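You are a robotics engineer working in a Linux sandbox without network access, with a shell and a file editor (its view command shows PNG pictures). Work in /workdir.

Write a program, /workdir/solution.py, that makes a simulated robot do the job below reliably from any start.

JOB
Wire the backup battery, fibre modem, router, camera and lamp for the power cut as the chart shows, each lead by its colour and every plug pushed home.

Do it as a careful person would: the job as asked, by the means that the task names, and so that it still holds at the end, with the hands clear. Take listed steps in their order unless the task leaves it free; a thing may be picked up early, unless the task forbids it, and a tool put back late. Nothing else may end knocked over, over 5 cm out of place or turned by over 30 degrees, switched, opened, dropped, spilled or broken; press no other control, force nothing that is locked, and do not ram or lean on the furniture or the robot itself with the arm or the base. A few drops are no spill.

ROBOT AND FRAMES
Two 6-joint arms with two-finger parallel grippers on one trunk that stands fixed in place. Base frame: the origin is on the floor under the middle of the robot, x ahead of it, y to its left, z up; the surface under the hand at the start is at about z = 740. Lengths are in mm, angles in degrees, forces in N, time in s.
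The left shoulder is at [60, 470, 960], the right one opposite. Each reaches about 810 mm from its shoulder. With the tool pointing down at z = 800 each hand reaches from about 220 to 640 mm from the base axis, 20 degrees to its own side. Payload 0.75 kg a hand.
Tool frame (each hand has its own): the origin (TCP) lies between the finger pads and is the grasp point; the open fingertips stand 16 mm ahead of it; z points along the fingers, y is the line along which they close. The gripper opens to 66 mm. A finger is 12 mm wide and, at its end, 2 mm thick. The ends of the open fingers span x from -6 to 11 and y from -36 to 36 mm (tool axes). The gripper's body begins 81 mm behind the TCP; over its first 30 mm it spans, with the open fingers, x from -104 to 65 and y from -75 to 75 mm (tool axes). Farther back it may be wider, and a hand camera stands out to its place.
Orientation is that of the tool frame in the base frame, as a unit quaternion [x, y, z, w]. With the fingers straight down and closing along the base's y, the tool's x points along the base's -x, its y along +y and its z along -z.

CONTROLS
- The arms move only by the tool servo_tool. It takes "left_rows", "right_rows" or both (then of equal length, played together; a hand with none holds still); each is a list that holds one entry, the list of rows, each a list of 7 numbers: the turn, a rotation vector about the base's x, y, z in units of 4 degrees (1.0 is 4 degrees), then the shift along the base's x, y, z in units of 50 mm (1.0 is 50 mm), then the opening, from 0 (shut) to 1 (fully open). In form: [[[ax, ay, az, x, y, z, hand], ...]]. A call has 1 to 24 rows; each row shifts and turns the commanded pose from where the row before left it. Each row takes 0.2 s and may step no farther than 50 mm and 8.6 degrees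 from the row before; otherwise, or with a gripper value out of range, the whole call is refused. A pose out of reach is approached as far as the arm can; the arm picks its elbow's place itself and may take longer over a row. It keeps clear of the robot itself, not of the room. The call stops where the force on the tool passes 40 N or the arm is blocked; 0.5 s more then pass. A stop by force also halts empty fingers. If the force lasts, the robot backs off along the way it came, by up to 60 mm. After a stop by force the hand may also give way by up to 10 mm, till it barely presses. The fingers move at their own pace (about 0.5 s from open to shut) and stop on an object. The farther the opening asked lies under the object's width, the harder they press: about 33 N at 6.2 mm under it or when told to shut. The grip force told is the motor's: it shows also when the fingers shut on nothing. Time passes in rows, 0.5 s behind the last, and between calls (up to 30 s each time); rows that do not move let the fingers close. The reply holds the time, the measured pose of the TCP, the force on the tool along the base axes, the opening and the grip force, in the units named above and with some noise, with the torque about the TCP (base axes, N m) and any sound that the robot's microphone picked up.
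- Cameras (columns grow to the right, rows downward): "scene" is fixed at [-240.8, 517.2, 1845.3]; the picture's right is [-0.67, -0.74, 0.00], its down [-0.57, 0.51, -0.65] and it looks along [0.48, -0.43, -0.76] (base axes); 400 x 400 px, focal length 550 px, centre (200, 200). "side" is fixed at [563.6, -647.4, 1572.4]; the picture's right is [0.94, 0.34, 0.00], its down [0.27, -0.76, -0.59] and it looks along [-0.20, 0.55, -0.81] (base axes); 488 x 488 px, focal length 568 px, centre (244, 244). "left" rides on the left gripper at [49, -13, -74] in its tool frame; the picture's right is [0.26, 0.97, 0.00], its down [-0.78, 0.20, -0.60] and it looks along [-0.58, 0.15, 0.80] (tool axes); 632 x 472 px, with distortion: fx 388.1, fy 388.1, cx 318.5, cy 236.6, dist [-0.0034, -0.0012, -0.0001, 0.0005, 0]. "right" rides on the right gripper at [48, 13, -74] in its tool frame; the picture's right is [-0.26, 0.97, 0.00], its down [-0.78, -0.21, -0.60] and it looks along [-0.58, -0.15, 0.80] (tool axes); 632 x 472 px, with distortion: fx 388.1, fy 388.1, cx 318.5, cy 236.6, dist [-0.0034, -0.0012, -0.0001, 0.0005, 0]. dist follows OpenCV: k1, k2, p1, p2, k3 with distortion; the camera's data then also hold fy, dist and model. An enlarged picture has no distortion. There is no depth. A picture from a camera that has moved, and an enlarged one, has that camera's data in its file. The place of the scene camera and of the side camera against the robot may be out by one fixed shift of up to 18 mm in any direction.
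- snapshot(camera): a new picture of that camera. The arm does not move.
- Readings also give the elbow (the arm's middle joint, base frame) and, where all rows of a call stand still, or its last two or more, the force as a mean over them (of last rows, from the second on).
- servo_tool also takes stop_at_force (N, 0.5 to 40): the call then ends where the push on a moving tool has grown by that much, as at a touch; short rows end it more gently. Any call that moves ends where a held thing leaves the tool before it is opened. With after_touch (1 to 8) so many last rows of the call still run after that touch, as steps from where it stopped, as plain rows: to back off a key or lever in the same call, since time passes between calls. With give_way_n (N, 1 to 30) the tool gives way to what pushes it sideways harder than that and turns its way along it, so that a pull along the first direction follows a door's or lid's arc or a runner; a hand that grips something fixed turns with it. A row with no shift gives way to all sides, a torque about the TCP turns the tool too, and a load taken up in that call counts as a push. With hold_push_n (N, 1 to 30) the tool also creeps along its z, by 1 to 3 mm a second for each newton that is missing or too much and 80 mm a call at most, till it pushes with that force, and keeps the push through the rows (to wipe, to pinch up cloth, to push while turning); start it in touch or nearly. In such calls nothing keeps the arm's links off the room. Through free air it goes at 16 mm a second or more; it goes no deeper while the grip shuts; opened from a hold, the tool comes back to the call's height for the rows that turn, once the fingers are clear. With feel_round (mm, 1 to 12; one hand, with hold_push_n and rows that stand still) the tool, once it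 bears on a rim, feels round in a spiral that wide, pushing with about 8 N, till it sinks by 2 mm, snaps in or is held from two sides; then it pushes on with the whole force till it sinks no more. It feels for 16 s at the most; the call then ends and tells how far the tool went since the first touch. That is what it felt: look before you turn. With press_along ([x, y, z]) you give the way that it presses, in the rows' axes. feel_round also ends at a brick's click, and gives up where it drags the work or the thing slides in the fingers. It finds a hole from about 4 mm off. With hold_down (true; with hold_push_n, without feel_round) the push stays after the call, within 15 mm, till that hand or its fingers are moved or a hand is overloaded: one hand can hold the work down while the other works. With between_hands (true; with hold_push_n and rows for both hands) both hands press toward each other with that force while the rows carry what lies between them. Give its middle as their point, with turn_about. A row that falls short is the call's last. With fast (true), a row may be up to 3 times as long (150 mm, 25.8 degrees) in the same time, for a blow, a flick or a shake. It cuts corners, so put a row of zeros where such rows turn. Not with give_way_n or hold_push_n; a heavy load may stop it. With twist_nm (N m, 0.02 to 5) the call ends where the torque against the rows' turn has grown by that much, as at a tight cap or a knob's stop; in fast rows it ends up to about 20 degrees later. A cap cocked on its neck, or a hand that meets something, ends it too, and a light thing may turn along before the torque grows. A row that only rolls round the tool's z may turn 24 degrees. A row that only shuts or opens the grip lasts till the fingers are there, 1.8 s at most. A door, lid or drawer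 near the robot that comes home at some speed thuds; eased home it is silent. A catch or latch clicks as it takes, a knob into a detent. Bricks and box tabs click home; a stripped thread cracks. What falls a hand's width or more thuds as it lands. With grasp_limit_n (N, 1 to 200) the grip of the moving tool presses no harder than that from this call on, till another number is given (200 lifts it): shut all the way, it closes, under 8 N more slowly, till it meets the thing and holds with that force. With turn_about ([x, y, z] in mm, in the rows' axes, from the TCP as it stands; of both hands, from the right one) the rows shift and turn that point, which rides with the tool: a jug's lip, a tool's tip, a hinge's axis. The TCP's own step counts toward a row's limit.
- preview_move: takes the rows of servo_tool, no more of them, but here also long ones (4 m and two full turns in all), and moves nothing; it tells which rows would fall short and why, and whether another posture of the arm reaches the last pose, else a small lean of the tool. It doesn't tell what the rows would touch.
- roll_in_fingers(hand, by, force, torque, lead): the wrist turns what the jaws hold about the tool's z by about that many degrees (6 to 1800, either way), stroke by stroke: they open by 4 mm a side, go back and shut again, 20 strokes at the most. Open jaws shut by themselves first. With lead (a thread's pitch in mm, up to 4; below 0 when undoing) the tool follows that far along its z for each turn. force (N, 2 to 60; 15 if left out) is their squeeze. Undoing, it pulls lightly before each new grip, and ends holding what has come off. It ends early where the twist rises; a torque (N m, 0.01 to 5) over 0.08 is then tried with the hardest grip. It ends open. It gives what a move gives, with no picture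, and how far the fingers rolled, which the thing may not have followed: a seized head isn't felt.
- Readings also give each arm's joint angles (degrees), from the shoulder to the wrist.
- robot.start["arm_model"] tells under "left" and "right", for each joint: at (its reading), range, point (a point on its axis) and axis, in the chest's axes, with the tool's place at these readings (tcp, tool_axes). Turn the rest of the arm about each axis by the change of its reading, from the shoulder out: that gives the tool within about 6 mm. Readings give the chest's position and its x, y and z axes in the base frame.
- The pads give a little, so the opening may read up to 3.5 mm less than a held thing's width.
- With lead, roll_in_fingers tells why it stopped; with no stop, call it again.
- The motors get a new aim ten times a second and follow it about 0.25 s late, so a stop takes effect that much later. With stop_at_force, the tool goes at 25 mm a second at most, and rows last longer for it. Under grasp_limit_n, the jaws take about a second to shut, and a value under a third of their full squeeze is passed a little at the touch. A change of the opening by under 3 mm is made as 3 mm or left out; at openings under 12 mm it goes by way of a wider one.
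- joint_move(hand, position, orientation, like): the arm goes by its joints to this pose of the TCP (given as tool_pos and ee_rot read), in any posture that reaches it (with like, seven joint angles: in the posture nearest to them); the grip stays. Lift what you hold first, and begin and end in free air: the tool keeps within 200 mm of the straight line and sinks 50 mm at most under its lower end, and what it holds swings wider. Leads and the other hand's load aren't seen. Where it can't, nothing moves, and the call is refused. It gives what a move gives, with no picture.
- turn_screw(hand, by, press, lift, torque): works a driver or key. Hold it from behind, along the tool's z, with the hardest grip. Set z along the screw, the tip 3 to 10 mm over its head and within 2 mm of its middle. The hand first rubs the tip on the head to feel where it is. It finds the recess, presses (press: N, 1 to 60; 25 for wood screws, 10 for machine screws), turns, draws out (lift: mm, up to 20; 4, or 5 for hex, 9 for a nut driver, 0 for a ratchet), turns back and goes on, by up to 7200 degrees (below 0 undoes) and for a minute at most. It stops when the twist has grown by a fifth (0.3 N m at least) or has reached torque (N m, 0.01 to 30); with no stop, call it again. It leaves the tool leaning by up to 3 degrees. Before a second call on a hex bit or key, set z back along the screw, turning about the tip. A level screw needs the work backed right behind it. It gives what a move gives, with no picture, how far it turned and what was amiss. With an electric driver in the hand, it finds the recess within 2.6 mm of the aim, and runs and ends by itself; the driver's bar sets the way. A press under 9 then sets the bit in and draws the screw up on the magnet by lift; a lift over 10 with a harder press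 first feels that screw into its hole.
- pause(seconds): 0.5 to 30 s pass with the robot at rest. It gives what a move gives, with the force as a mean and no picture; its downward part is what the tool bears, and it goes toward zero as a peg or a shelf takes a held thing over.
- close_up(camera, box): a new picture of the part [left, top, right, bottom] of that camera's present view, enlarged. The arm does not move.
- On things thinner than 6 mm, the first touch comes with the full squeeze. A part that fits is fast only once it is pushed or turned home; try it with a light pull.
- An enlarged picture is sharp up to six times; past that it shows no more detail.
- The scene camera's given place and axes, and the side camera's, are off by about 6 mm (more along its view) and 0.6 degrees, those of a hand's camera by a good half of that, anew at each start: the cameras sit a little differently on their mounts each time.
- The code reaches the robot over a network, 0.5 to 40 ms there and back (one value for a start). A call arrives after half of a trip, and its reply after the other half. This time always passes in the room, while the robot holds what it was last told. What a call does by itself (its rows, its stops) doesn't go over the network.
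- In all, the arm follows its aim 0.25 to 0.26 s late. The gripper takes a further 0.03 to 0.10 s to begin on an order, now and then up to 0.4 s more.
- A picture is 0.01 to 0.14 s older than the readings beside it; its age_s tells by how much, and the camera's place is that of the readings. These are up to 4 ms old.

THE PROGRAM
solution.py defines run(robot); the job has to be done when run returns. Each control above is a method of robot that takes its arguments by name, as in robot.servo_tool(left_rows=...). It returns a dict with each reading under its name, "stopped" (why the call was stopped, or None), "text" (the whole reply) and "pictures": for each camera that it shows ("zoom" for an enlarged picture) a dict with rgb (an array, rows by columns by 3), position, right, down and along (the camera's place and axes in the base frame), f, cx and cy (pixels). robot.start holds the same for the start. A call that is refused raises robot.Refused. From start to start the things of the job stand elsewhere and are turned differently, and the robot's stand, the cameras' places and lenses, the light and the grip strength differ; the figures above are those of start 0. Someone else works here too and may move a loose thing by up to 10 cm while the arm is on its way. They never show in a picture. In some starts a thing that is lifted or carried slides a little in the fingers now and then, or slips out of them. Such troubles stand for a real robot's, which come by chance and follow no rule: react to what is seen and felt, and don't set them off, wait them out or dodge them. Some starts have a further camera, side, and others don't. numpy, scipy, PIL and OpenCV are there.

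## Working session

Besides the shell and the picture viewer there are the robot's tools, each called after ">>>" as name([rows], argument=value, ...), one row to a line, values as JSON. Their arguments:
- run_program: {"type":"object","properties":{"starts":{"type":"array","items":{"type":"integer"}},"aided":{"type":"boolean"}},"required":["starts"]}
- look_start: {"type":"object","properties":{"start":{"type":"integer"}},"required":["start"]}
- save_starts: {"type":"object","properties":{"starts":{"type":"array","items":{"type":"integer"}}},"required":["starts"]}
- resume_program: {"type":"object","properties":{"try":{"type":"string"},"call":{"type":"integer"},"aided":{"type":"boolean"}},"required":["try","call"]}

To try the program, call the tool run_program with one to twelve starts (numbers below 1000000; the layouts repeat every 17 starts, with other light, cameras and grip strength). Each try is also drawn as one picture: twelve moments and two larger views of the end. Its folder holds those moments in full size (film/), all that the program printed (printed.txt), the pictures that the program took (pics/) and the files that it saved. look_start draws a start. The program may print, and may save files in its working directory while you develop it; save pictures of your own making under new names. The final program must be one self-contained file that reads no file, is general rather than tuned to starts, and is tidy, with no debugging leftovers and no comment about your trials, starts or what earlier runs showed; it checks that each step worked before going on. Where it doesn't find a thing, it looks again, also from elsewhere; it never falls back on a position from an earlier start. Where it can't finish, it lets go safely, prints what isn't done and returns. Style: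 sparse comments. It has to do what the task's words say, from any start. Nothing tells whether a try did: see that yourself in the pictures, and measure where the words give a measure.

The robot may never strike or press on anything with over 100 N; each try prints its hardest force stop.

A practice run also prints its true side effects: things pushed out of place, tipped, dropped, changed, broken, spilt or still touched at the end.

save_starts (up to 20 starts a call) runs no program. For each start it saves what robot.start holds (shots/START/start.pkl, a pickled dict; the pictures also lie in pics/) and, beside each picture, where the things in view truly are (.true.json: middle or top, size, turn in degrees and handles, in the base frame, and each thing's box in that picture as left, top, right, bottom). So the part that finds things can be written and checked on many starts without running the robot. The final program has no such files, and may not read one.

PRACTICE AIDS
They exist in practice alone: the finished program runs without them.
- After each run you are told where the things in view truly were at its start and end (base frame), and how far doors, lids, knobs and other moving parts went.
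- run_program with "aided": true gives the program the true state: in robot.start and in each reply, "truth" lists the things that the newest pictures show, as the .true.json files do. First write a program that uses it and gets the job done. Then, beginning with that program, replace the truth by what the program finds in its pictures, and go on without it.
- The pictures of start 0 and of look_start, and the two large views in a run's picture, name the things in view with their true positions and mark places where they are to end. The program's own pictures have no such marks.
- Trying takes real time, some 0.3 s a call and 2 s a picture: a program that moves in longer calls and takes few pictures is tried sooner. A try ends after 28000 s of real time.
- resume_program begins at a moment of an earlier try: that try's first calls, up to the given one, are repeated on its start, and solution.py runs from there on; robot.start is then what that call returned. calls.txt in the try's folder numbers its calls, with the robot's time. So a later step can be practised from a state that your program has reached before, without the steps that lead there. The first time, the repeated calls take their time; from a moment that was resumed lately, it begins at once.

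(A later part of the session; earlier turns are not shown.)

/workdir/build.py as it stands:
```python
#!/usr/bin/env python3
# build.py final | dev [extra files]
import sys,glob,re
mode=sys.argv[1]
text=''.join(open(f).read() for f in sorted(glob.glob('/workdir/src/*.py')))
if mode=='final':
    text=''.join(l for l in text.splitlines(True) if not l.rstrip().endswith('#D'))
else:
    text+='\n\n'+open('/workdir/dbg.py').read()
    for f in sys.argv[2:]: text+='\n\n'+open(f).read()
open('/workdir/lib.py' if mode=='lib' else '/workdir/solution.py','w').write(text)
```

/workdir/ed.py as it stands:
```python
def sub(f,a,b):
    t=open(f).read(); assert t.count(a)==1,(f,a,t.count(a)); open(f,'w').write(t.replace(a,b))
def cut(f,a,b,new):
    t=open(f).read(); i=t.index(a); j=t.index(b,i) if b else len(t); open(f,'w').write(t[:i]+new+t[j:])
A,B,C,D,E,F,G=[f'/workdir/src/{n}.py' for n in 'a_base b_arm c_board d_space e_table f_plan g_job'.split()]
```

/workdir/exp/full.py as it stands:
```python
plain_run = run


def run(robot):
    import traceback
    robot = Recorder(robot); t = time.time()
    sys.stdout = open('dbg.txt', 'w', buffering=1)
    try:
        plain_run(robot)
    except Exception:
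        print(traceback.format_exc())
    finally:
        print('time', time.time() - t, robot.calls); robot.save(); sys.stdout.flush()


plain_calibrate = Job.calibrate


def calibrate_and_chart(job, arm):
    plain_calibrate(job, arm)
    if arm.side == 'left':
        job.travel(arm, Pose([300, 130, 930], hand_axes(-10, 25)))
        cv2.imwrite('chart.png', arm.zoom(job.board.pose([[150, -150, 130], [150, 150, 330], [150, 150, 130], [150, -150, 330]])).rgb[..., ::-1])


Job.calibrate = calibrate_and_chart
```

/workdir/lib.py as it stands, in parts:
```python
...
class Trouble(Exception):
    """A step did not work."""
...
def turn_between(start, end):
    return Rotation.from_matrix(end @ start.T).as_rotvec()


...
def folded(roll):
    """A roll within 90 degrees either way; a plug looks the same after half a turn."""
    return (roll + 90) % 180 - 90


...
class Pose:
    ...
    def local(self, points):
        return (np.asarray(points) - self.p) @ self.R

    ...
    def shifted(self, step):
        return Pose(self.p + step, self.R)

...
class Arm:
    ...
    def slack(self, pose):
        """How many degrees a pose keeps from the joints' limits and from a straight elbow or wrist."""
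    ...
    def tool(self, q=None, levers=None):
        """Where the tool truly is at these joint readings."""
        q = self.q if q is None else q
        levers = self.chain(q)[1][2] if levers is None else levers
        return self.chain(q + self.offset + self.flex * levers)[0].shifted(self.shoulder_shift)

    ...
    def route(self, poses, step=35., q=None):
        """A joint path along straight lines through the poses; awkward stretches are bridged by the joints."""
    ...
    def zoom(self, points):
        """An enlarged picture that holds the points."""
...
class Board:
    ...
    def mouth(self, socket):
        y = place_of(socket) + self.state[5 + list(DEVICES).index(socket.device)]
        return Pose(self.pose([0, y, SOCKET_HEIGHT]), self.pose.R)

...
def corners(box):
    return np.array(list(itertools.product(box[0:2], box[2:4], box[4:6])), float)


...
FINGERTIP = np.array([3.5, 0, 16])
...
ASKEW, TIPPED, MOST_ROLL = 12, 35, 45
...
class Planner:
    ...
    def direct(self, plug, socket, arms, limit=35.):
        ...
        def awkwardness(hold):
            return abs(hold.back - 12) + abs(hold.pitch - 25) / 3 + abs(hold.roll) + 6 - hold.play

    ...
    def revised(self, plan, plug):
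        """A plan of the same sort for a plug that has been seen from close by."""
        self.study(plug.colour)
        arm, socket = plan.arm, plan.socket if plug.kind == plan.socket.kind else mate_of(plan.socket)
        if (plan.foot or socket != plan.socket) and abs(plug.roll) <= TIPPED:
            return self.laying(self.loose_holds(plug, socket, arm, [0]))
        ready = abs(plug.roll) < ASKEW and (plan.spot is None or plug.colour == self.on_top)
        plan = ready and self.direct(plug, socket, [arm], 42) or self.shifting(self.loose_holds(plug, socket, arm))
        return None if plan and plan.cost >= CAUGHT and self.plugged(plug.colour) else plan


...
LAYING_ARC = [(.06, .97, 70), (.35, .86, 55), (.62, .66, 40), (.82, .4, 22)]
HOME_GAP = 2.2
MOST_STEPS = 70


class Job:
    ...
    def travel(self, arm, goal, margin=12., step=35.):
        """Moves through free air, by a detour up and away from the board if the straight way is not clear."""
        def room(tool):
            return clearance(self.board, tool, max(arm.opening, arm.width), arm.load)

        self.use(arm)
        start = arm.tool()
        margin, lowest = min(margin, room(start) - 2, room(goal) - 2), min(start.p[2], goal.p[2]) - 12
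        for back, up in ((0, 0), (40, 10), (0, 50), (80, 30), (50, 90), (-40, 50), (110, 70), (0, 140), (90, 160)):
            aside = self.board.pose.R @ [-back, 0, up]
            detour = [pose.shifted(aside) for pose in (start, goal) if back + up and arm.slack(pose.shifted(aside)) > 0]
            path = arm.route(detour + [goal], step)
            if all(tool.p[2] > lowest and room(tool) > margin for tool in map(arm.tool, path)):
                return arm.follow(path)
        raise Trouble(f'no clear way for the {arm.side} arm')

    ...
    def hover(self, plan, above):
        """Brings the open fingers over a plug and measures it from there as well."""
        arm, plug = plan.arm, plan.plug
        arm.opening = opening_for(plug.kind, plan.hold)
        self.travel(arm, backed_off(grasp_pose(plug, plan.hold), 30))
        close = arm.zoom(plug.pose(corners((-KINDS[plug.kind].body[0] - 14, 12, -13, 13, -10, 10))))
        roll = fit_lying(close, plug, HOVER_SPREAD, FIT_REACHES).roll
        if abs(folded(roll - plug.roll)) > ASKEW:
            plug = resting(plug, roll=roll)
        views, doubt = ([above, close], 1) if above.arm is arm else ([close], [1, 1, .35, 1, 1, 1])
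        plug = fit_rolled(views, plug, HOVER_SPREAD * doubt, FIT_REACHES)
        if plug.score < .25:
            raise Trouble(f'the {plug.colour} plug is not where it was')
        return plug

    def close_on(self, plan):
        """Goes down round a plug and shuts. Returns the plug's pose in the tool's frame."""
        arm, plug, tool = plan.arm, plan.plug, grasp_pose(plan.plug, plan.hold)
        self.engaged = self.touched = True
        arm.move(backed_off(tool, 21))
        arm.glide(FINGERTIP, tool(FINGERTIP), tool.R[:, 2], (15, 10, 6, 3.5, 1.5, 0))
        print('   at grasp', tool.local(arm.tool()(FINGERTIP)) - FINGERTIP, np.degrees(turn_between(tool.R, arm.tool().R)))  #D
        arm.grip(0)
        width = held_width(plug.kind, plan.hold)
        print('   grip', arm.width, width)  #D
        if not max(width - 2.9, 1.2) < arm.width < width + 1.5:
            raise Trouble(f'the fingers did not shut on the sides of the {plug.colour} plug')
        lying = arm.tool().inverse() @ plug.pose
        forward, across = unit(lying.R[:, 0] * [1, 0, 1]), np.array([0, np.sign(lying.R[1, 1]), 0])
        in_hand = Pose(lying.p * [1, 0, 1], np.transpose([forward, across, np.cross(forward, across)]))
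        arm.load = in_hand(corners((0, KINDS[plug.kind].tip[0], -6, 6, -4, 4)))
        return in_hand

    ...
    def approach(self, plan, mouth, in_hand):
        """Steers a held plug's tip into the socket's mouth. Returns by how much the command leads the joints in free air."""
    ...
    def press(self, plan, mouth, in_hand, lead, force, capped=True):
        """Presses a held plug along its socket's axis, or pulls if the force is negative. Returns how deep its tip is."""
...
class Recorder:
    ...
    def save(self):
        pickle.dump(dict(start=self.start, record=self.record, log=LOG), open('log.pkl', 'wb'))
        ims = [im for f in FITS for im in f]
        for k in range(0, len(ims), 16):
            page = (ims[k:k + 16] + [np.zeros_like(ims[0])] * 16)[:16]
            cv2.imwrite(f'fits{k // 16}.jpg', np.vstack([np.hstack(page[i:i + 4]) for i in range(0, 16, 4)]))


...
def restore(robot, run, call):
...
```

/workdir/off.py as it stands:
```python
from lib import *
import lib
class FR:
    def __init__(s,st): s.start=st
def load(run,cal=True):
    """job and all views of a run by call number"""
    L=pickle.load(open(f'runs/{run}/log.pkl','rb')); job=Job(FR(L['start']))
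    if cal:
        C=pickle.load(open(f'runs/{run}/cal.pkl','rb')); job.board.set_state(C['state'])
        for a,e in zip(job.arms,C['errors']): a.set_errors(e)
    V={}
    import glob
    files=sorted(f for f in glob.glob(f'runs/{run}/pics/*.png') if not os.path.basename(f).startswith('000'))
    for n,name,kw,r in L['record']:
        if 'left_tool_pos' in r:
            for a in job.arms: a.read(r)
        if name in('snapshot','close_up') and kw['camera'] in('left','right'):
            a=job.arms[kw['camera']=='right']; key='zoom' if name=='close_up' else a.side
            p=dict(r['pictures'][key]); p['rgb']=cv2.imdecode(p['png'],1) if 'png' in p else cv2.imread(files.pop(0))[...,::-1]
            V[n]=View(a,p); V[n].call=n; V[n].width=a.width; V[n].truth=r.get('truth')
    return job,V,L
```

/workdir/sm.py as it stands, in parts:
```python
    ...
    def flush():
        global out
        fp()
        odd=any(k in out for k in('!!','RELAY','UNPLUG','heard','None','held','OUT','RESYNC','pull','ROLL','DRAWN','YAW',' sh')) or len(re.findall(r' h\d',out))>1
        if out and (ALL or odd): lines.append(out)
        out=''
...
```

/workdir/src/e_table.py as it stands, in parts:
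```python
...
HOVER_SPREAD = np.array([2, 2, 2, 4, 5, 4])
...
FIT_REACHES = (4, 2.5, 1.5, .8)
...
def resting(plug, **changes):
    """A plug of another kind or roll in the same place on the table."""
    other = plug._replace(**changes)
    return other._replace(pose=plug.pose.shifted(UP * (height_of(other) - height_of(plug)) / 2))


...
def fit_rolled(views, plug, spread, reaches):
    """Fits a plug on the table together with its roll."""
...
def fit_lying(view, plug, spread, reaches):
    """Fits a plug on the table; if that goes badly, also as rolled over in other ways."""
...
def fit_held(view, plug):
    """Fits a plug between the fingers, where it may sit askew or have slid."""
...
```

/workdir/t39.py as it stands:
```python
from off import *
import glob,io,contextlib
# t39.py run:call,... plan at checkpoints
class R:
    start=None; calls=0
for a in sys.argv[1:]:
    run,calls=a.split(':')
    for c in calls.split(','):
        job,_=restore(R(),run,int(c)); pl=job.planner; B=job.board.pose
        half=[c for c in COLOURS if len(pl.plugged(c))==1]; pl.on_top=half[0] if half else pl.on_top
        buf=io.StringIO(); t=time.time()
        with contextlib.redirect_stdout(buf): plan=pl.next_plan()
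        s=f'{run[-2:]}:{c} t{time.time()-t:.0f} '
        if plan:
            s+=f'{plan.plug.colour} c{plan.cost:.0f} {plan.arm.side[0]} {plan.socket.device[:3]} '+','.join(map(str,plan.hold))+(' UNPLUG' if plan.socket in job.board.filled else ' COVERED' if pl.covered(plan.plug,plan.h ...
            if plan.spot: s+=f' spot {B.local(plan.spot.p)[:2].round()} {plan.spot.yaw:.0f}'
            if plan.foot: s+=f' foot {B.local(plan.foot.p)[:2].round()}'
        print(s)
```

View /workdir/runs/031_start52/film.png

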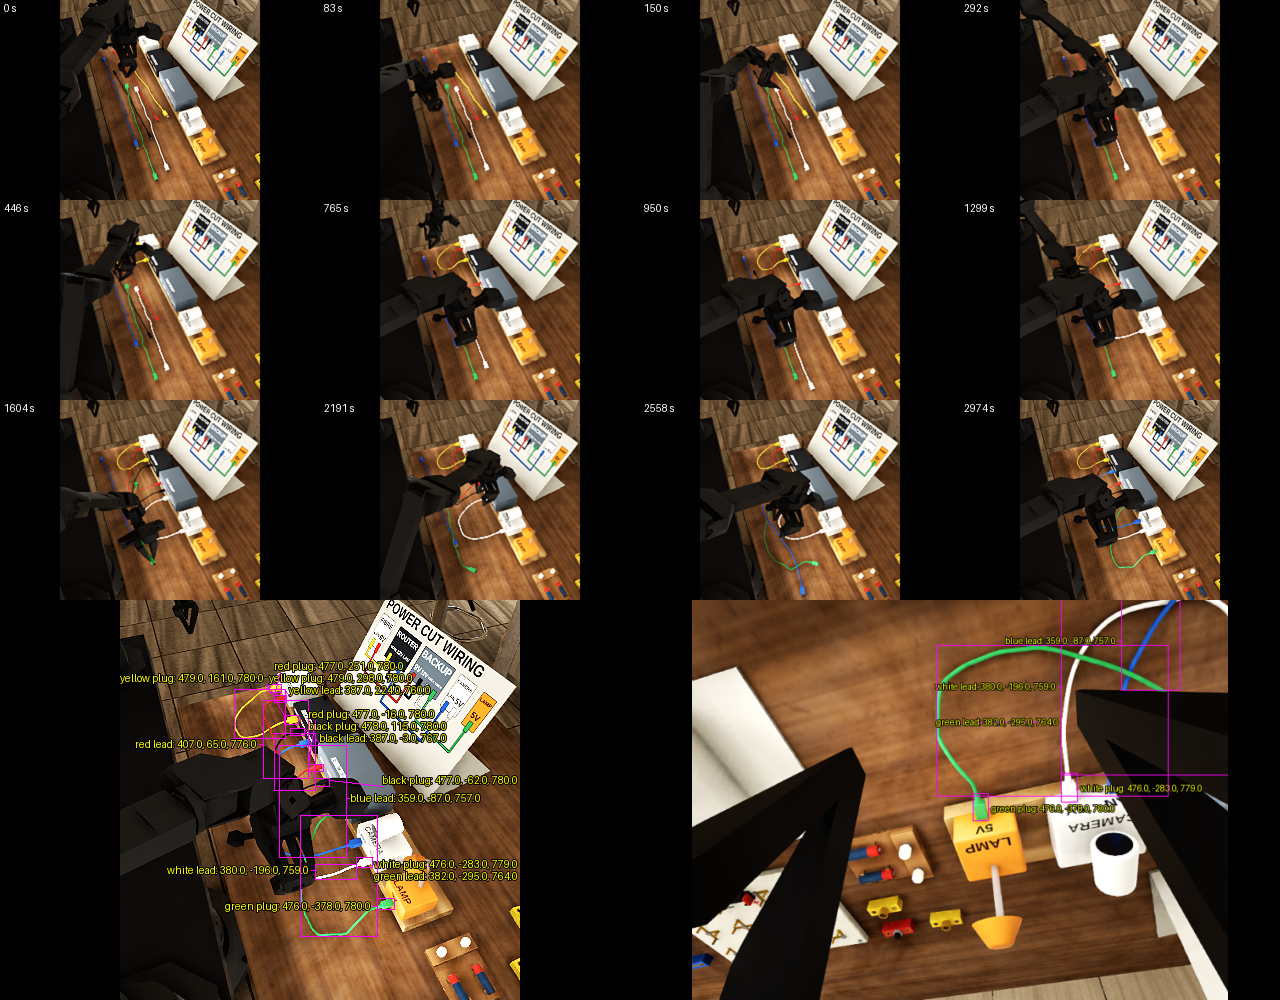

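View /workdir/v/b.png

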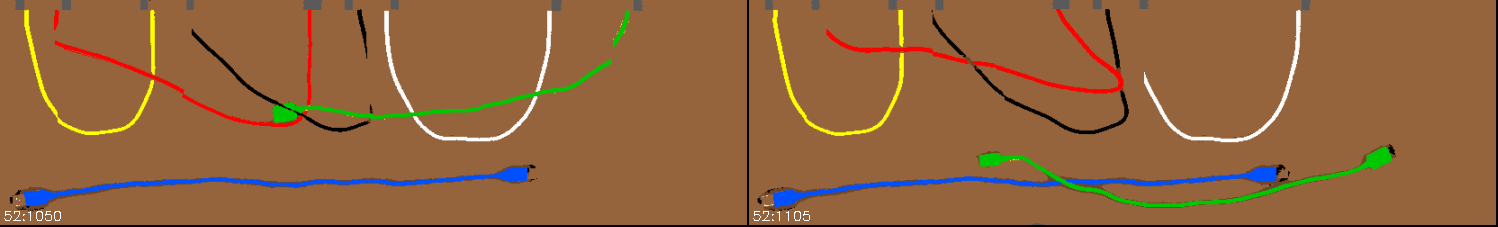

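```bash
cd /workdir && python3 - <<'E'
from ed import *
sub(G,'''        """Moves through free air, by a detour up and away from the board if the straight way is not clear."""
''','''        """Moves through free air, by a detour up and away from the board if the straight way is not clear.
        An empty hand crosses the table above the loops of the plugged leads."""
''')
sub(G,'''        for back, up in ((0, 0), (40, 10), (0, 50), (80, 30), (50, 90), (-40, 50), (110, 70), (0, 140), (90, 160)):
            aside = self.board.pose.R @ [-back, 0, up]
            detour = [pose.shifted(aside) for pose in (start, goal) if back + up and arm.slack(pose.shifted(aside)) > 0]
            path = arm.route(detour + [goal], step)
''','''        crossing = np.linalg.norm((goal.p - start.p)[:2]) > 70 and not len(arm.load)
        for back, up in ((0, 0), (40, 10), (0, 50), (80, 30), (50, 90), (-40, 50), (110, 70), (0, 140), (90, 160)):
            detour = []
            for pose in start, goal:
                rise = max(up, LOOP_HEIGHT - self.board.pose.local(pose(FINGERTIP))[2]) if crossing else up
                via = pose.shifted(self.board.pose.R @ [-back, 0, rise])
                detour += [via] if rise > 5 and arm.slack(via) > 0 else []
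            path = arm.route(detour + [goal], step)
''')
sub(G,"HOME_GAP = 2.2\n","HOME_GAP = 2.2\nLOOP_HEIGHT = 95\n")
sub(F,"ready = abs(plug.roll) < ASKEW and","ready = abs(plug.roll) <= TIPPED and")
E
awk '/^PLAN 1817/,/^PLAN 1875/' runs/031_start52/dbg.txt | grep "push\|settled\|in hand" | cut -c1-120; echo;  awk '/^PLAN 1156/,/^PLAN 1230/' runs/031_start52/dbg.txt | grep "push\|settled\|in hand" | cut -c1-120; echo; awk '/^PLAN 1089/,/^PLAN 1230/' runs/031_start51/dbg.txt | grep "push [0-9]\|settled\|in hand\|held\|NOTE" | cut -c1-120
```

```text
   plug at [-117.83 -341.07    7.82] in hand [-4.14 -0.   18.38]
   settled 0.5220423997996171 [-1.12 -0.4  -0.33] [0.17 0.31 0.25]
   push 1.5 [0.77 1.05 0.19] [0.07 0.24 0.04] [-8.  -4.6  5.6] 15.9
   push 3 [1.83 0.81 0.15] [-0.34 -0.07  0.31] [-9.9 -5.7  6. ] 15.9
   push 5 [1.88 0.88 0.18] [-0.36  0.11  0.41] [-13.7  -5.1   4.6] 15.9
   push 7 [2.72 0.6  0.14] [-0.22 -0.01  0.21] [-14.2  -4.6   4.3] 15.9
   push 9 [3.45 0.54 0.1 ] [-0.31 -0.18  0.22] [-16.3  -5.5   4.2] 15.9
   push 12 [3.83 0.72 0.05] [-0.47 -0.06  0.41] [-24.2  -7.5   5.7] 15.9
   push 14 [5.41 0.63 0.57] [-0.29 -0.36  0.41] [-17.9  -0.8   3.5] 15.9
   push 16 [8.98 0.37 0.38] [-0.22 -0.6   0.44] [-18.5  -1.8   0.6] 15.9
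   push 0 [ 9.19 -0.07  0.34] [-0.39 -0.24  0.32] [-7.7 -6.4  4.7] 15.9

   plug at [-159.08  113.28    5.3 ] in hand [-11.    -0.    20.36]
   settled 0.9722729366834583 [-2.33  0.88  0.41] [0.01 0.23 0.36]
   settled 0.2691128801946446 [-0.61  0.12 -0.24] [ 0.3  -0.25  0.05]
   push 1.5 [ 0.86  0.57 -0.44] [-0.08  0.09  0.11] [-7.1 -4.9  2.7] 15.9
   push 3 [ 0.89  0.68 -0.44] [-0.19  0.11  0.32] [-6.6 -2.5  2.5] 15.9
   push 5 [ 1.34  0.17 -0.33] [-0.25  0.07  0.18] [-10.6  -3.6   0.7] 15.9
   push 7 [ 1.72  0.34 -0.5 ] [-0.44  0.15  0.37] [-12.1  -2.2   3. ] 15.9
   push 9 [ 2.06  0.46 -0.46] [-0.35  0.07  0.2 ] [-12.8  -0.5   1.3] 15.9
   push 12 [ 2.26  0.61 -0.45] [-0.44  0.09  0.52] [-18.2  -3.4   0.4] 15.9
   push 14 [ 3.37  0.87 -0.54] [-0.17 -0.11  0.33] [-20.3  -3.7   1. ] 15.9
   push 16 [ 3.39  0.99 -0.56] [-0.4   0.13  0.43] [-21.4  -1.2   2.2] 15.9
   push 18 [ 3.48  1.07 -0.55] [-0.4   0.09  0.42] [-26.9  -3.6   1.7] 15.9
   push 20 [ 4.99  0.88 -0.41] [-0.53 -0.21  0.69] [-26.2  -2.5   1.7] 15.9
   push 22 [ 5.08  0.93 -0.4 ] [-0.41 -0.2   0.42] [-26.9  -0.6   3.5] 15.9
   push 24 [ 5.19  0.95 -0.48] [-0.26 -0.25  0.21] [-27.5   1.9   2.9] 15.9
   push 26 [ 5.27  1.16 -0.48] [-0.42 -0.26  0.52] [-33.8  -5.7   3.2] 15.9
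   push 28 [ 5.48  1.26 -0.49] [-0.5  -0.26  0.75] [-34.9  -6.7   3.5] 15.9
   push 0 [9.29 0.28 0.5 ] [-0.1  -0.51  0.47] [ 0.9  0.3 -2.7] 15.9

   plug at [-221.75 -209.19    8.42] in hand [-8.35  0.   17.79]
   held 0.98 [-1.64  0.11 -1.6 ] [-0.11  2.63  0.26]
   settled 0.2229634695035658 [-1.94 -0.22  0.05] [-0.45  0.12 -0.04]
   push 1.5 [ 2.66  0.52 -0.95] [-0.39  0.09 -0.08] [-0.6  5.3  3.3] 10.6
   push 3 [ 2.82  0.42 -1.14] [-0.32  0.22 -0.06] [-9.2 -5.3  4.5] 10.6
   push 5 [ 3.2   0.49 -1.28] [-0.36  0.23  0.14] [-5.4  4.6  4.4] 10.6
   push 7 [ 3.29  0.49 -1.27] [-0.35  0.22  0.14] [-12.1  -1.5   4.3] 10.6
   push 9 [ 3.48  0.48 -1.27] [-0.35  0.22  0.16] [-16.5  -5.6   3.9] 10.6
   push 12 [ 4.3   0.55 -1.11] [-0.27  0.12  0.18] [-15.    0.3   3.7] 10.6
   push 14 [ 4.46  0.53 -1.11] [-0.34  0.12  0.28] [-22.6  -5.4   2.7] 10.6
   push 16 [ 4.73  0.29 -1.06] [-0.54  0.2   0.33] [-30.3 -13.7   2.8] 10.6
   push 18 [ 4.86  0.43 -1.01] [-0.55  0.16  0.34] [-21.2   0.5   3.5] 10.6
   push 20 [ 5.54  0.7  -1.16] [-0.44  0.05  0.39] [-21.1   1.1   5.3] 10.6
  NOTE 1127 1717.3 stopped in row 3 (right hand): the force on the tool passed its limit at 40 N (the readings are from 
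the right arm was held up: stopped in row 3 (right hand): the force on the tool passed its limit at 40 N (the readings a
   push 0 [ 5.4   0.46 -0.87] [-0.31  0.22  0.14] [-1.9  0.3  6. ] 10.6
   held 1.0 [-0.15  0.08  2.01] [  0.03 -11.07   0.37]
   plug at [-189.94 -275.31    7.7 ] in hand [-11.88  -0.    20.86]
   held 1.0 [ 0.35  0.4  -0.78] [-0.08  1.88  0.46]
   settled 0.22657034126862946 [-0.65  0.01 -0.23] [-0.41  0.07 -0.28]
   push 1.5 [ 1.59  0.95 -0.69] [-0.34  0.3  -0.27] [-0.7  3.   3.3] 10.6
   push 3 [ 2.16  0.93 -0.71] [-0.39  0.32 -0.05] [-7.  -2.9  3. ] 10.6
   push 5 [ 2.34  0.92 -0.8 ] [-0.39  0.31 -0.05] [-9.8 -3.9  2.3] 10.6
   push 7 [ 3.29  1.17 -1.6 ] [-0.24  0.09  0.25] [-4.1  8.2  3.2] 10.6
   push 9 [ 3.23  1.04 -1.51] [-0.44  0.1   0.43] [-14.4  -4.1   0.8] 10.6
   push 12 [ 3.31  1.1  -1.65] [-0.43  0.14  0.41] [-17.9  -3.    0.2] 10.6
   push 14 [ 3.8   1.01 -1.49] [-0.22  0.08  0.13] [-14.8   5.1   0.8] 10.6
   push 16 [ 3.97  1.28 -1.47] [-0.39  0.06  0.43] [-22.8  -2.9   1.6] 10.6
   push 18 [ 4.2   1.3  -1.32] [-0.43 -0.02  0.56] [-21.   -1.2   1.3] 10.6
   push 20 [ 4.54  1.31 -1.3 ] [-0.81 -0.02  0.93] [-27.9  -9.3   0.7] 10.6
   push 22 [ 4.73  1.41 -1.32] [-0.68 -0.01  0.88] [-27.5  -9.    0.7] 10.6
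   push 24 [ 4.89  1.6  -1.2 ] [-0.85 -0.04  1.17] [-30.1 -12.7   0. ] 10.6
  NOTE 1211 1830.1 None ['heard: snap']
   push 26 [10.57  1.37  0.81] [-0.72 -0.92  1.66] [-26.3  -7.4   0. ] 10.6
   push 0 [10.11  0.94  1.1 ] [-0.11  0.05  0.21] [ -8.8 -12.1   4. ] 10.6
   plug at [-204.19  297.56    9.27] in hand [-8.64 -0.   15.71]
   held 0.92 [ 0.4  -0.48 -0.98] [ 0.15  1.88 -0.5 ]
   settled 0.5641021680113291 [-1.   -0.31  0.47] [-0.44 -0.04  0.16]
   push 1.5 [-0.14  0.13 -1.58] [ 0.52  0.06 -0.11] [-2.2 -1.2  3.3] 10.6
   push 3 [-0.1   0.17 -1.54] [ 0.47  0.03 -0.11] [-6.4 -1.   2.7] 10.6
   push 5 [ 0.52  0.16 -1.  ] [ 0.5  -0.11 -0.02] [-9.   0.6  4.7] 10.6
   push 7 [ 0.8   0.01 -0.91] [ 0.47 -0.   -0.25] [-14.6   3.2   3.6] 10.6
   push 9 [ 2.61 -0.34 -0.94] [ 0.5  -0.22 -0.48] [-9.1 -1.3  1.3] 10.6
   push 12 [ 2.67 -0.3  -0.99] [ 0.52 -0.09 -0.57] [-18.5   3.6   1.2] 10.6
   push 14 [ 2.85 -0.3  -0.99] [ 0.4  -0.05 -0.5 ] [-20.5   1.9   1.3] 10.6
   push 16 [ 3.52 -0.15 -0.77] [ 0.46 -0.17 -0.57] [-20.7   0.5   3.4] 10.6
   push 18 [ 3.61 -0.01 -0.77] [ 0.53 -0.19 -0.56] [-24.6   1.4   3.5] 10.6
   push 20 [ 3.82 -0.02 -0.77] [ 0.53 -0.19 -0.56] [-25.1  -0.2   5.2] 10.6
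   push 22 [ 3.99 -0.03 -0.83] [ 0.63 -0.09 -0.67] [-31.6   4.    4.4] 10.6
   push 24 [ 4.23 -0.23 -0.96] [ 0.6  -0.03 -0.89] [-32.4   1.4   3.8] 10.6
   push 26 [ 4.44 -0.11 -0.87] [ 0.56 -0.   -0.8 ] [-32.    0.7   4.2] 10.6
   push 28 [7.12 0.11 0.33] [ 0.57 -0.68 -0.69] [-30.8  -0.7   3.2] 10.6
  NOTE 1275 1909.9 None ['heard: snap']
   push 30 [11.97  0.05  1.33] [ 0.27 -1.   -0.86] [-32.5   0.6   1.6] 10.6
   push 0 [11.64 -0.79  1.69] [ 0.36 -0.42 -0.37] [-7.9  4.5  6.9] 10.6
```

```bash
cd /workdir && cat > t49.py <<'E'
from t47 import *
np.set_printoptions(precision=2,suppress=True,linewidth=200)
D=[]
TIP={'network':14,'barrel':10,'usb-a':10,'usb-c':7}
for r in rows:
    P=np.array(r['push']); 
    if r['run']<'025' or (not r['snap'] and P[-1,0]<=12) or (r['run']=='029_start39' and int(r['call'])>1100) or r['run'][:3]=='030' or '025_start36'==r['run'] and r['dev']=='ROUTER' and r['lab']=='LAN': continue
    k=min(np.searchsorted(P[:,0],9),len(P)-1)
    F=P[-1,0]+(8 if r['stop'] and r['snap'] else 0) if r['snap'] else 40
    D.append((r['kind'],r['dev']+r['lab'],F,P[k,2],P[k,3],r['hold'][0],r['hold'][1],r['tot'][1],r['tot'][0],r['tot'][2],(P[-1,3]-P[-2,3]) if r['snap'] and len(P)>1 else np.nan,(P[-1,2]-P[-2,2]) if r['snap'] and len(P)>1 else np.nan))
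for kind in TIP:
    X=np.array([d[2:] for d in D if d[0]==kind]); print(kind,len(X),'medF',np.median(X[:,0]),'mean y z',X[:,1].mean().round(2),X[:,2].mean().round(2),'jump z,y',np.nanmean(X[:,8]).round(2),np.nanmean(X[:,9]).round(2))
    for name,c in (('y',1),('z',2),('pitchfit',5),('roll',6),('yaw',7),('jumpz',8)):
        Y=X[~np.isnan(X[:,c])]; o=np.argsort(Y[:,c]); print('  ',name,[(round(float(Y[i,c].mean()),1),round(float(Y[i,0].mean()))) for i in np.array_split(o,5)])
    print('   back',[(b,int((X[:,3]==b).sum()),round(float(X[X[:,3]==b,0].mean()))) for b in (9,12,16) if (X[:,3]==b).any()],'pitch',[(b,int((X[:,4]==b).sum()),round(float(X[X[:,4]==b,0].mean()))) for b in (15,20,25,30,35,40,45) if (X[:,4]==b).any()])
E
python3 t49.py
```

```text
network 78 medF 18.0 mean y z -0.07 0.05 jump z,y 0.03 0.02
   y [(-0.7, 18), (-0.3, 20), (-0.0, 19), (0.1, 19), (0.5, 23)]
   z [(-0.7, 20), (-0.2, 21), (0.1, 20), (0.4, 19), (0.6, 19)]
   pitchfit [(-5.1, 22), (-2.3, 19), (-1.0, 20), (0.5, 18), (2.2, 20)]
   roll [(-0.8, 21), (-0.1, 18), (0.2, 18), (0.5, 22), (1.2, 21)]
   yaw [(-0.9, 24), (-0.5, 18), (-0.2, 17), (0.1, 20), (0.7, 21)]
   jumpz [(-0.2, 20), (-0.0, 17), (0.0, 18), (0.1, 20), (0.3, 18)]
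   back [(9, 2, 21), (12, 67, 19), (16, 9, 25)] pitch [(20, 5, 25), (25, 69, 20), (35, 3, 15), (40, 1, 18)]
barrel 74 medF 18.0 mean y z -0.05 -0.34 jump z,y 0.17 -0.03
   y [(-0.7, 19), (-0.3, 20), (-0.1, 18), (0.2, 19), (0.7, 20)]
   z [(-1.2, 23), (-0.6, 19), (-0.3, 20), (-0.0, 19), (0.4, 17)]
   pitchfit [(-2.9, 20), (0.3, 19), (1.2, 19), (1.7, 20), (3.1, 20)]
   roll [(-0.1, 22), (-0.0, 17), (0.0, 19), (0.0, 18), (0.1, 21)]
   yaw [(-0.8, 19), (-0.5, 20), (-0.1, 17), (0.4, 23), (0.8, 18)]
   jumpz [(-0.2, 17), (-0.0, 20), (0.1, 18), (0.2, 18), (0.9, 23)]
   back [(9, 1, 14), (12, 63, 19), (16, 10, 21)] pitch [(20, 3, 22), (25, 63, 19), (30, 4, 20), (35, 4, 22)]
usb-a 47 medF 18.0 mean y z 0.28 0.04 jump z,y 0.03 -0.12
   y [(-0.4, 22), (0.2, 17), (0.3, 20), (0.5, 19), (0.9, 29)]
   z [(-0.8, 28), (-0.2, 16), (0.1, 22), (0.5, 19), (0.7, 20)]
   pitchfit [(-4.8, 25), (0.4, 21), (1.7, 19), (2.3, 20), (5.5, 21)]
   roll [(-2.2, 24), (-0.2, 17), (0.4, 17), (0.7, 20), (1.1, 28)]
   yaw [(-0.0, 18), (0.4, 21), (0.6, 17), (0.9, 23), (1.5, 27)]
   jumpz [(-0.2, 16), (-0.1, 19), (0.0, 18), (0.1, 16), (0.3, 20)]
   back [(9, 3, 14), (12, 30, 20), (16, 14, 26)] pitch [(20, 1, 26), (25, 39, 22), (30, 3, 18), (35, 3, 15), (40, 1, 16)]
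usb-c 40 medF 15.0 mean y z 0.18 0.0 jump z,y 0.04 -0.12
   y [(-0.5, 15), (-0.0, 15), (0.2, 14), (0.4, 17), (0.7, 15)]
   z [(-0.6, 15), (-0.2, 15), (0.1, 17), (0.2, 15), (0.5, 14)]
   pitchfit [(-2.6, 13), (-0.5, 15), (0.9, 13), (1.9, 16), (2.5, 18)]
   roll [(-0.8, 16), (-0.2, 14), (0.1, 16), (0.4, 14), (0.7, 16)]
   yaw [(-0.3, 15), (0.0, 14), (0.4, 16), (0.6, 15), (1.2, 15)]
   jumpz [(-0.2, 14), (-0.0, 15), (0.0, 16), (0.1, 16), (0.3, 15)]
   back [(9, 1, 14), (12, 34, 15), (16, 5, 14)] pitch [(15, 1, 14), (20, 3, 15), (25, 15, 14), (30, 5, 13), (35, 11, 17), (40, 3, 17), (45, 2, 15)]
```

```bash
cd /workdir && python3 - <<'E'
from ed import *
sub(F,"            return abs(hold.back - 12) + abs(hold.pitch - 25) / 3 + abs(hold.roll) + 6 - hold.play","            return {12: 0, 9: 3, 16: 11}[hold.back] + abs(hold.pitch - 25) / 3 + abs(hold.roll) + 6 - hold.play")
cut(G,"        roll = fit_lying(close","    def close_on",'''        seen = fit_lying(close, plug, HOVER_SPREAD, FIT_REACHES)
        if seen.score < .25:
            raise Trouble(f'the {plug.colour} plug is not where it was')
        if abs(folded(seen.roll - plug.roll)) > ASKEW:
            plug = resting(plug, roll=seen.roll)
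        views, doubt = ([above, close], 1) if above.arm is arm else ([close], [1, 1, .35, 1, 1, 1])
        plug = fit_rolled(views, plug, HOVER_SPREAD * doubt, FIT_REACHES)
        return plug if plug.score > .25 else seen

''')
E
./build.py lib; timeout 400 python3 t39.py 031_start52:1138,1227 031_start48:82,130 2>&1 | cut -c1-170; ls runs/031_start52 | grep ck | tr '\n' ' '; ./build.py dev exp/full.py && python3 -c "import solution"
```

```text
Traceback (most recent call last):
  File "/workdir/t39.py", line 9, in <module>
    job,_=restore(R(),run,int(c)); pl=job.planner; B=job.board.pose
          ~~~~~~~^^^^^^^^^^^^^^^^
  File "/workdir/lib.py", line 1841, in restore
    state = unflatten(pickle.load(open(f'/workdir/runs/{run}/ck{call}.pkl', 'rb')), job)
                                  ~~~~^^^^^^^^^^^^^^^^^^^^^^^^^^^^^^^^^^^^^^^^^^^
FileNotFoundError: [Errno 2] No such file or directory: '/workdir/runs/031_start52/ck1138.pkl'
ck1007.pkl ck101.pkl ck1050.pkl ck1105.pkl ck1152.pkl ck1172.pkl ck1227.pkl ck1264.pkl ck1301.pkl ck1338.pkl ck1396.pkl ck1419.pkl ck1469.pkl ck1510.pkl ck1544.pkl ck157.pkl ck1609.pkl ck1656.pkl ck1675.pkl ck1713.pkl ck1731.pkl ck1769.pkl ck1814.pkl ck1833.pkl ck1872.pkl ck1891.pkl ck198.pkl ck217.pkl ck239.pkl ck279.pkl ck326.pkl ck346.pkl ck392.pkl ck432.pkl ck452.pkl ck490.pkl ck536.pkl ck585.pkl ck604.pkl ck644.pkl ck663.pkl ck701.pkl ck750.pkl ck769.pkl ck815.pkl ck83.pkl ck833.pkl ck873.pkl ck920.pkl ck941.pkl ck988.pkl 
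```

```bash
cd /workdir && cat > exp/jam.py <<'E'
def run(robot):
    import traceback
    def clock_of(run, call):
        return float([l for l in open(f'/workdir/runs/{run}/calls.txt') if l.split()[0] == str(call)][0].split()[1])
    RUN, CALL = min(CASES, key=lambda c: abs(clock_of(*c) - robot.start['clock']))
    robot = Recorder(robot); sys.stdout = open('dbg.txt', 'w', buffering=1); t = time.time()
    try:
        job, more = restore(robot, RUN, CALL)
        trial(job, more['plan'], more['mouth'], more['in_hand'])
    except Exception: print(traceback.format_exc()[-500:])
    finally: print('time', time.time() - t, robot.calls); robot.save(); sys.stdout.flush()


def peek(job, plan, mouth, in_hand):
    arm = plan.arm
    held = plan.plug._replace(pose=arm.tool() @ in_hand)
    view = arm.zoom(np.vstack([held.pose(corners((-36, 10, -12, 12, -9, 9))), mouth(corners((0, 0, -14, 14, -10, 22)))]))
    held = fit_held(view, held)
    print('   PEEK', round(held.score, 2), 'in hand', in_hand.local(view.tool.local(held.pose.p)), np.degrees(turn_between(np.eye(3), in_hand.R.T @ view.tool.R.T @ held.pose.R)),
          'at mouth', mouth.local(held.pose.p), np.degrees(turn_between(np.eye(3), mouth.R.T @ held.pose.R)))
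E
cat > exp/v1.py <<'E'
CASES = [('031_start52', 1419), ('031_start50', 964)]
def trial(job, plan, mouth, in_hand):
    arm = plan.arm
    lead = job.approach(plan, mouth, in_hand); arm.heard_snap = False
    peek(job, plan, mouth, in_hand)
    for force in (1.5, 3, 5, 7, 9, 12, 14, 16, 18, 20):
        job.press(plan, mouth, in_hand, lead, force)
        if force in (9, 20): peek(job, plan, mouth, in_hand)
    for shift in ((0, 1.5), (0, 3), (-1.5, 1.5), (-3, 1.5), (1.5, 1.5), (0, -1.5)):
        if arm.heard_snap: break
        print('shift', shift)
        job.press(plan, mouth.shifted(mouth.R @ [0, *shift]), in_hand, lead, 20)
    peek(job, plan, mouth, in_hand)
    job.press(plan, mouth, in_hand, lead, 0)
    peek(job, plan, mouth, in_hand)
E
./build.py dev exp/jam.py exp/v1.py; python3 -c "import solution"
```

```text
(no output)
```

>>> resume_program(try="031_start52", call=1419)

```text
start 52: the program ran to its end; ended at 2300 s after 33 calls; force stops 1, the hardest at 44 N; side effects: wj green lead a is still touched; picture: runs/032_start52/film.png
truly, at the start (base frame, mm): yellow lead middle [426.0, 21.0, 743.0]; yellow plug middle [397.0, 203.0, 746.0], turned 9.0 degrees; yellow plug middle [454.0, -162.0, 746.0], turned -171.0 degrees; white lead middle [375.0, -182.0, 743.0]; white plug middle [379.0, 20.0, 745.0], turned -1.0 degrees; white plug middle [370.0, -382.0, 744.0], turned 179.0 degrees; black lead middle [333.0, -37.0, 743.0]; black plug middle [308.0, 165.0, 746.0], turned 7.0 degrees; black plug middle [355.0, -239.0, 746.0], turned -173.0 degrees; green lead middle [325.0, -175.0, 743.0]; green plug middle [341.0, 50.0, 745.0], turned -8.0 degrees; green plug middle [319.0, -399.0, 744.0], turned 179.0 degrees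; red lead middle [381.0, 77.0, 743.0]; red plug middle [349.0, 323.0, 746.0], turned 7.0 degrees; red plug middle [411.0, -170.0, 746.0], turned -173.0 degrees; blue lead middle [288.0, 14.0, 743.0]
truly, at the end (base frame, mm): yellow lead middle [387.0, 224.0, 760.0]; yellow plug middle [479.0, 298.0, 780.0], turned -91.0 degrees; yellow plug middle [479.0, 161.0, 780.0], turned -89.0 degrees; white lead middle [380.0, -195.0, 759.0]; white plug middle [477.0, -108.0, 780.0], turned -91.0 degrees; white plug middle [476.0, -283.0, 779.0], turned -90.0 degrees; black lead middle [386.0, -4.0, 770.0]; black plug middle [478.0, 115.0, 780.0], turned -90.0 degrees; black plug middle [477.0, -62.0, 780.0], turned -89.0 degrees; green lead middle [307.0, -230.0, 752.0]; green plug middle [473.0, -154.0, 781.0], turned -91.0 degrees; green plug middle [313.0, -384.0, 746.0], turned -98.0 degrees; red lead middle [407.0, 64.0, 777.0]; red plug middle [477.0, -16.0, 780.0], turned -91.0 degrees; red plug middle [477.0, 251.0, 780.0], turned -85.0 degrees; blue lead middle [283.0, 20.0, 743.0]
```

```bash
cd /workdir; grep -v "fit " runs/032_start52/dbg.txt | cut -c1-170
```

```text
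   settled 0.44476095344872996 [-1.37  0.37  0.25] [-0.08  0.05  0.15]
   PEEK 0.82 in hand [-0.12  0.08  0.5 ] [ 0.27 -1.23  0.26] at mouth [-8.87  0.11  1.04] [ 0.19 -1.07  0.29]
   push 1.5 [1.93 0.15 0.52] [-0.04  0.07 -0.11] [-5.1 -1.   4.6] 15.9
   push 3 [2.17 0.28 0.56] [-0.19  0.01  0.25] [-8.5 -2.4  3.7] 15.9
   push 5 [2.37 0.3  0.52] [-0.24  0.12  0.48] [-10.2  -3.2   3. ] 15.9
   push 7 [3.27 0.31 0.8 ] [-0.03 -0.01  0.06] [-14.2  -4.6   4. ] 15.9
   push 9 [4.05 0.46 0.7 ] [ 0.   -0.25  0.15] [-11.1   1.6   3.7] 15.9
   PEEK 0.92 in hand [-0.16  0.04  0.48] [ 0.08 -1.08 -0.  ] at mouth [-6.11  0.47  1.13] [ 0.08 -1.33  0.15]
   push 12 [4.1  0.55 0.63] [-0.25 -0.14  0.45] [-21.2  -4.2   2.6] 15.9
   push 14 [4.32 0.73 0.53] [-0.31 -0.08  0.56] [-23.4  -6.4   4.9] 15.9
   push 16 [4.41 0.82 0.52] [-0.34 -0.08  0.55] [-22.   -0.1   3.2] 15.9
   push 18 [5.43 0.89 0.7 ] [-0.27 -0.21  0.59] [-26.1  -2.9   3.1] 15.9
   push 20 [5.54 0.97 0.6 ] [-0.41 -0.2   0.82] [-29.1  -4.1   2.3] 15.9
   PEEK 0.84 in hand [-0.19  0.31  1.4 ] [ 1.02 -3.99  0.69] at mouth [-4.66  1.15  1.95] [ 0.64 -4.19  1.53]
shift (0, 1.5)
   push 20 [ 5.49  0.91 -0.94] [-0.38 -0.13  0.7 ] [-28.4  -2.2   0.8] 15.9
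shift (0, 3)
   push 20 [ 5.46  0.97 -2.38] [-0.42 -0.04  0.78] [-27.9  -3.2   0.5] 15.9
shift (-1.5, 1.5)
   push 20 [ 5.58  2.46 -0.91] [-0.41 -0.04  0.77] [-26.4  -0.4   0.6] 15.9
shift (-3, 1.5)
   push 20 [ 5.59  3.97 -0.91] [-0.42 -0.03  0.8 ] [-26.4   1.4   2.4] 15.9
shift (1.5, 1.5)
   push 20 [ 5.66 -0.51 -0.95] [-0.38  0.09  0.57] [-30.4  -5.5   1.2] 15.9
shift (0, -1.5)
   push 20 [5.75 1.08 2.06] [-0.37  0.08  0.58] [-30.7  -5.2   6.1] 15.9
   PEEK 0.88 in hand [-0.24  0.24  1.29] [ 1.07 -3.61  0.53] at mouth [-4.49  1.22  1.87] [ 0.72 -3.52  1.12]
   push 0 [5.78 0.36 0.59] [-0.15 -0.03  0.02] [1.8 3.6 4.2] 15.9
   PEEK 0.85 in hand [-0.22  0.2   1.31] [ 0.83 -3.75  0.41] at mouth [-4.43  0.56  1.89] [ 0.68 -3.78  0.44]
time 44.69503879547119 1452
```

```bash
cd /workdir && ls && wc -l src/*.py && cat build.py && cat exp/full.py
```

```text
an1.py
an2.py
an3.py
an4.py
an5.py
ba.py
ba2.py
board1.pkl
board1.py
board2.py
build.py
cal1.py
cal_s0.pkl
dbg.py
ed.py
exp
fv.py
gauge.pkl
gf.py
gp.py
gv.py
ins.pkl
kin.py
lg.py
lib.py
m.py
mkcal.py
montage.py
montage2.py
mp.py
off.py
ov.py
pics
pl.py
pv.py
runs
shots
sight.pkl
sm.py
solution.py
src
src_old1
src_old2
src_old3
src_old4
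src_old5
src_old6
start0
t1.py
t10.py
t11.py
t12.py
t13.py
t14.py
t15.py
t16.py
t17.py
t2.py
t20.py
t21.py
t22.py
t23.py
t24.py
t25.py
t26.py
t27.py
t28.py
t3.py
t30.py
t31.py
t32.py
t33.py
t34.py
t35.py
t36.py
t37.py
t38.py
t39.py
t4.py
t40.py
t41.py
t42.py
t43.py
t44.py
t45.py
t46.py
t47.py
t48.py
t49.py
t5.py
t6.py
t7.py
t8.py
t9.py
tr.py
v
  131 src/a_base.py
  291 src/b_arm.py
  147 src/c_board.py
   57 src/d_space.py
  241 src/e_table.py
  377 src/f_plan.py
  500 src/g_job.py
 1744 total
#!/usr/bin/env python3
# build.py final | dev [extra files]
import sys,glob,re
mode=sys.argv[1]
text=''.join(open(f).read() for f in sorted(glob.glob('/workdir/src/*.py')))
if mode=='final':
    text=''.join(l for l in text.splitlines(True) if not l.rstrip().endswith('#D'))
else:
    text+='\n\n'+open('/workdir/dbg.py').read()
    for f in sys.argv[2:]: text+='\n\n'+open(f).read()
open('/workdir/lib.py' if mode=='lib' else '/workdir/solution.py','w').write(text)
plain_run = run


def run(robot):
    import traceback
    robot = Recorder(robot); t = time.time()
    sys.stdout = open('dbg.txt', 'w', buffering=1)
    try:
        plain_run(robot)
    except Exception:
        print(traceback.format_exc())
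    finally:
        print('time', time.time() - t, robot.calls); robot.save(); sys.stdout.flush()


plain_calibrate = Job.calibrate


def calibrate_and_chart(job, arm):
    plain_calibrate(job, arm)
    if arm.side == 'left':
        job.travel(arm, Pose([300, 130, 930], hand_axes(-10, 25)))
        cv2.imwrite('chart.png', arm.zoom(job.board.pose([[150, -150, 130], [150, 150, 330], [150, 150, 130], [150, -150, 330]])).rgb[..., ::-1])


Job.calibrate = calibrate_and_chart
```

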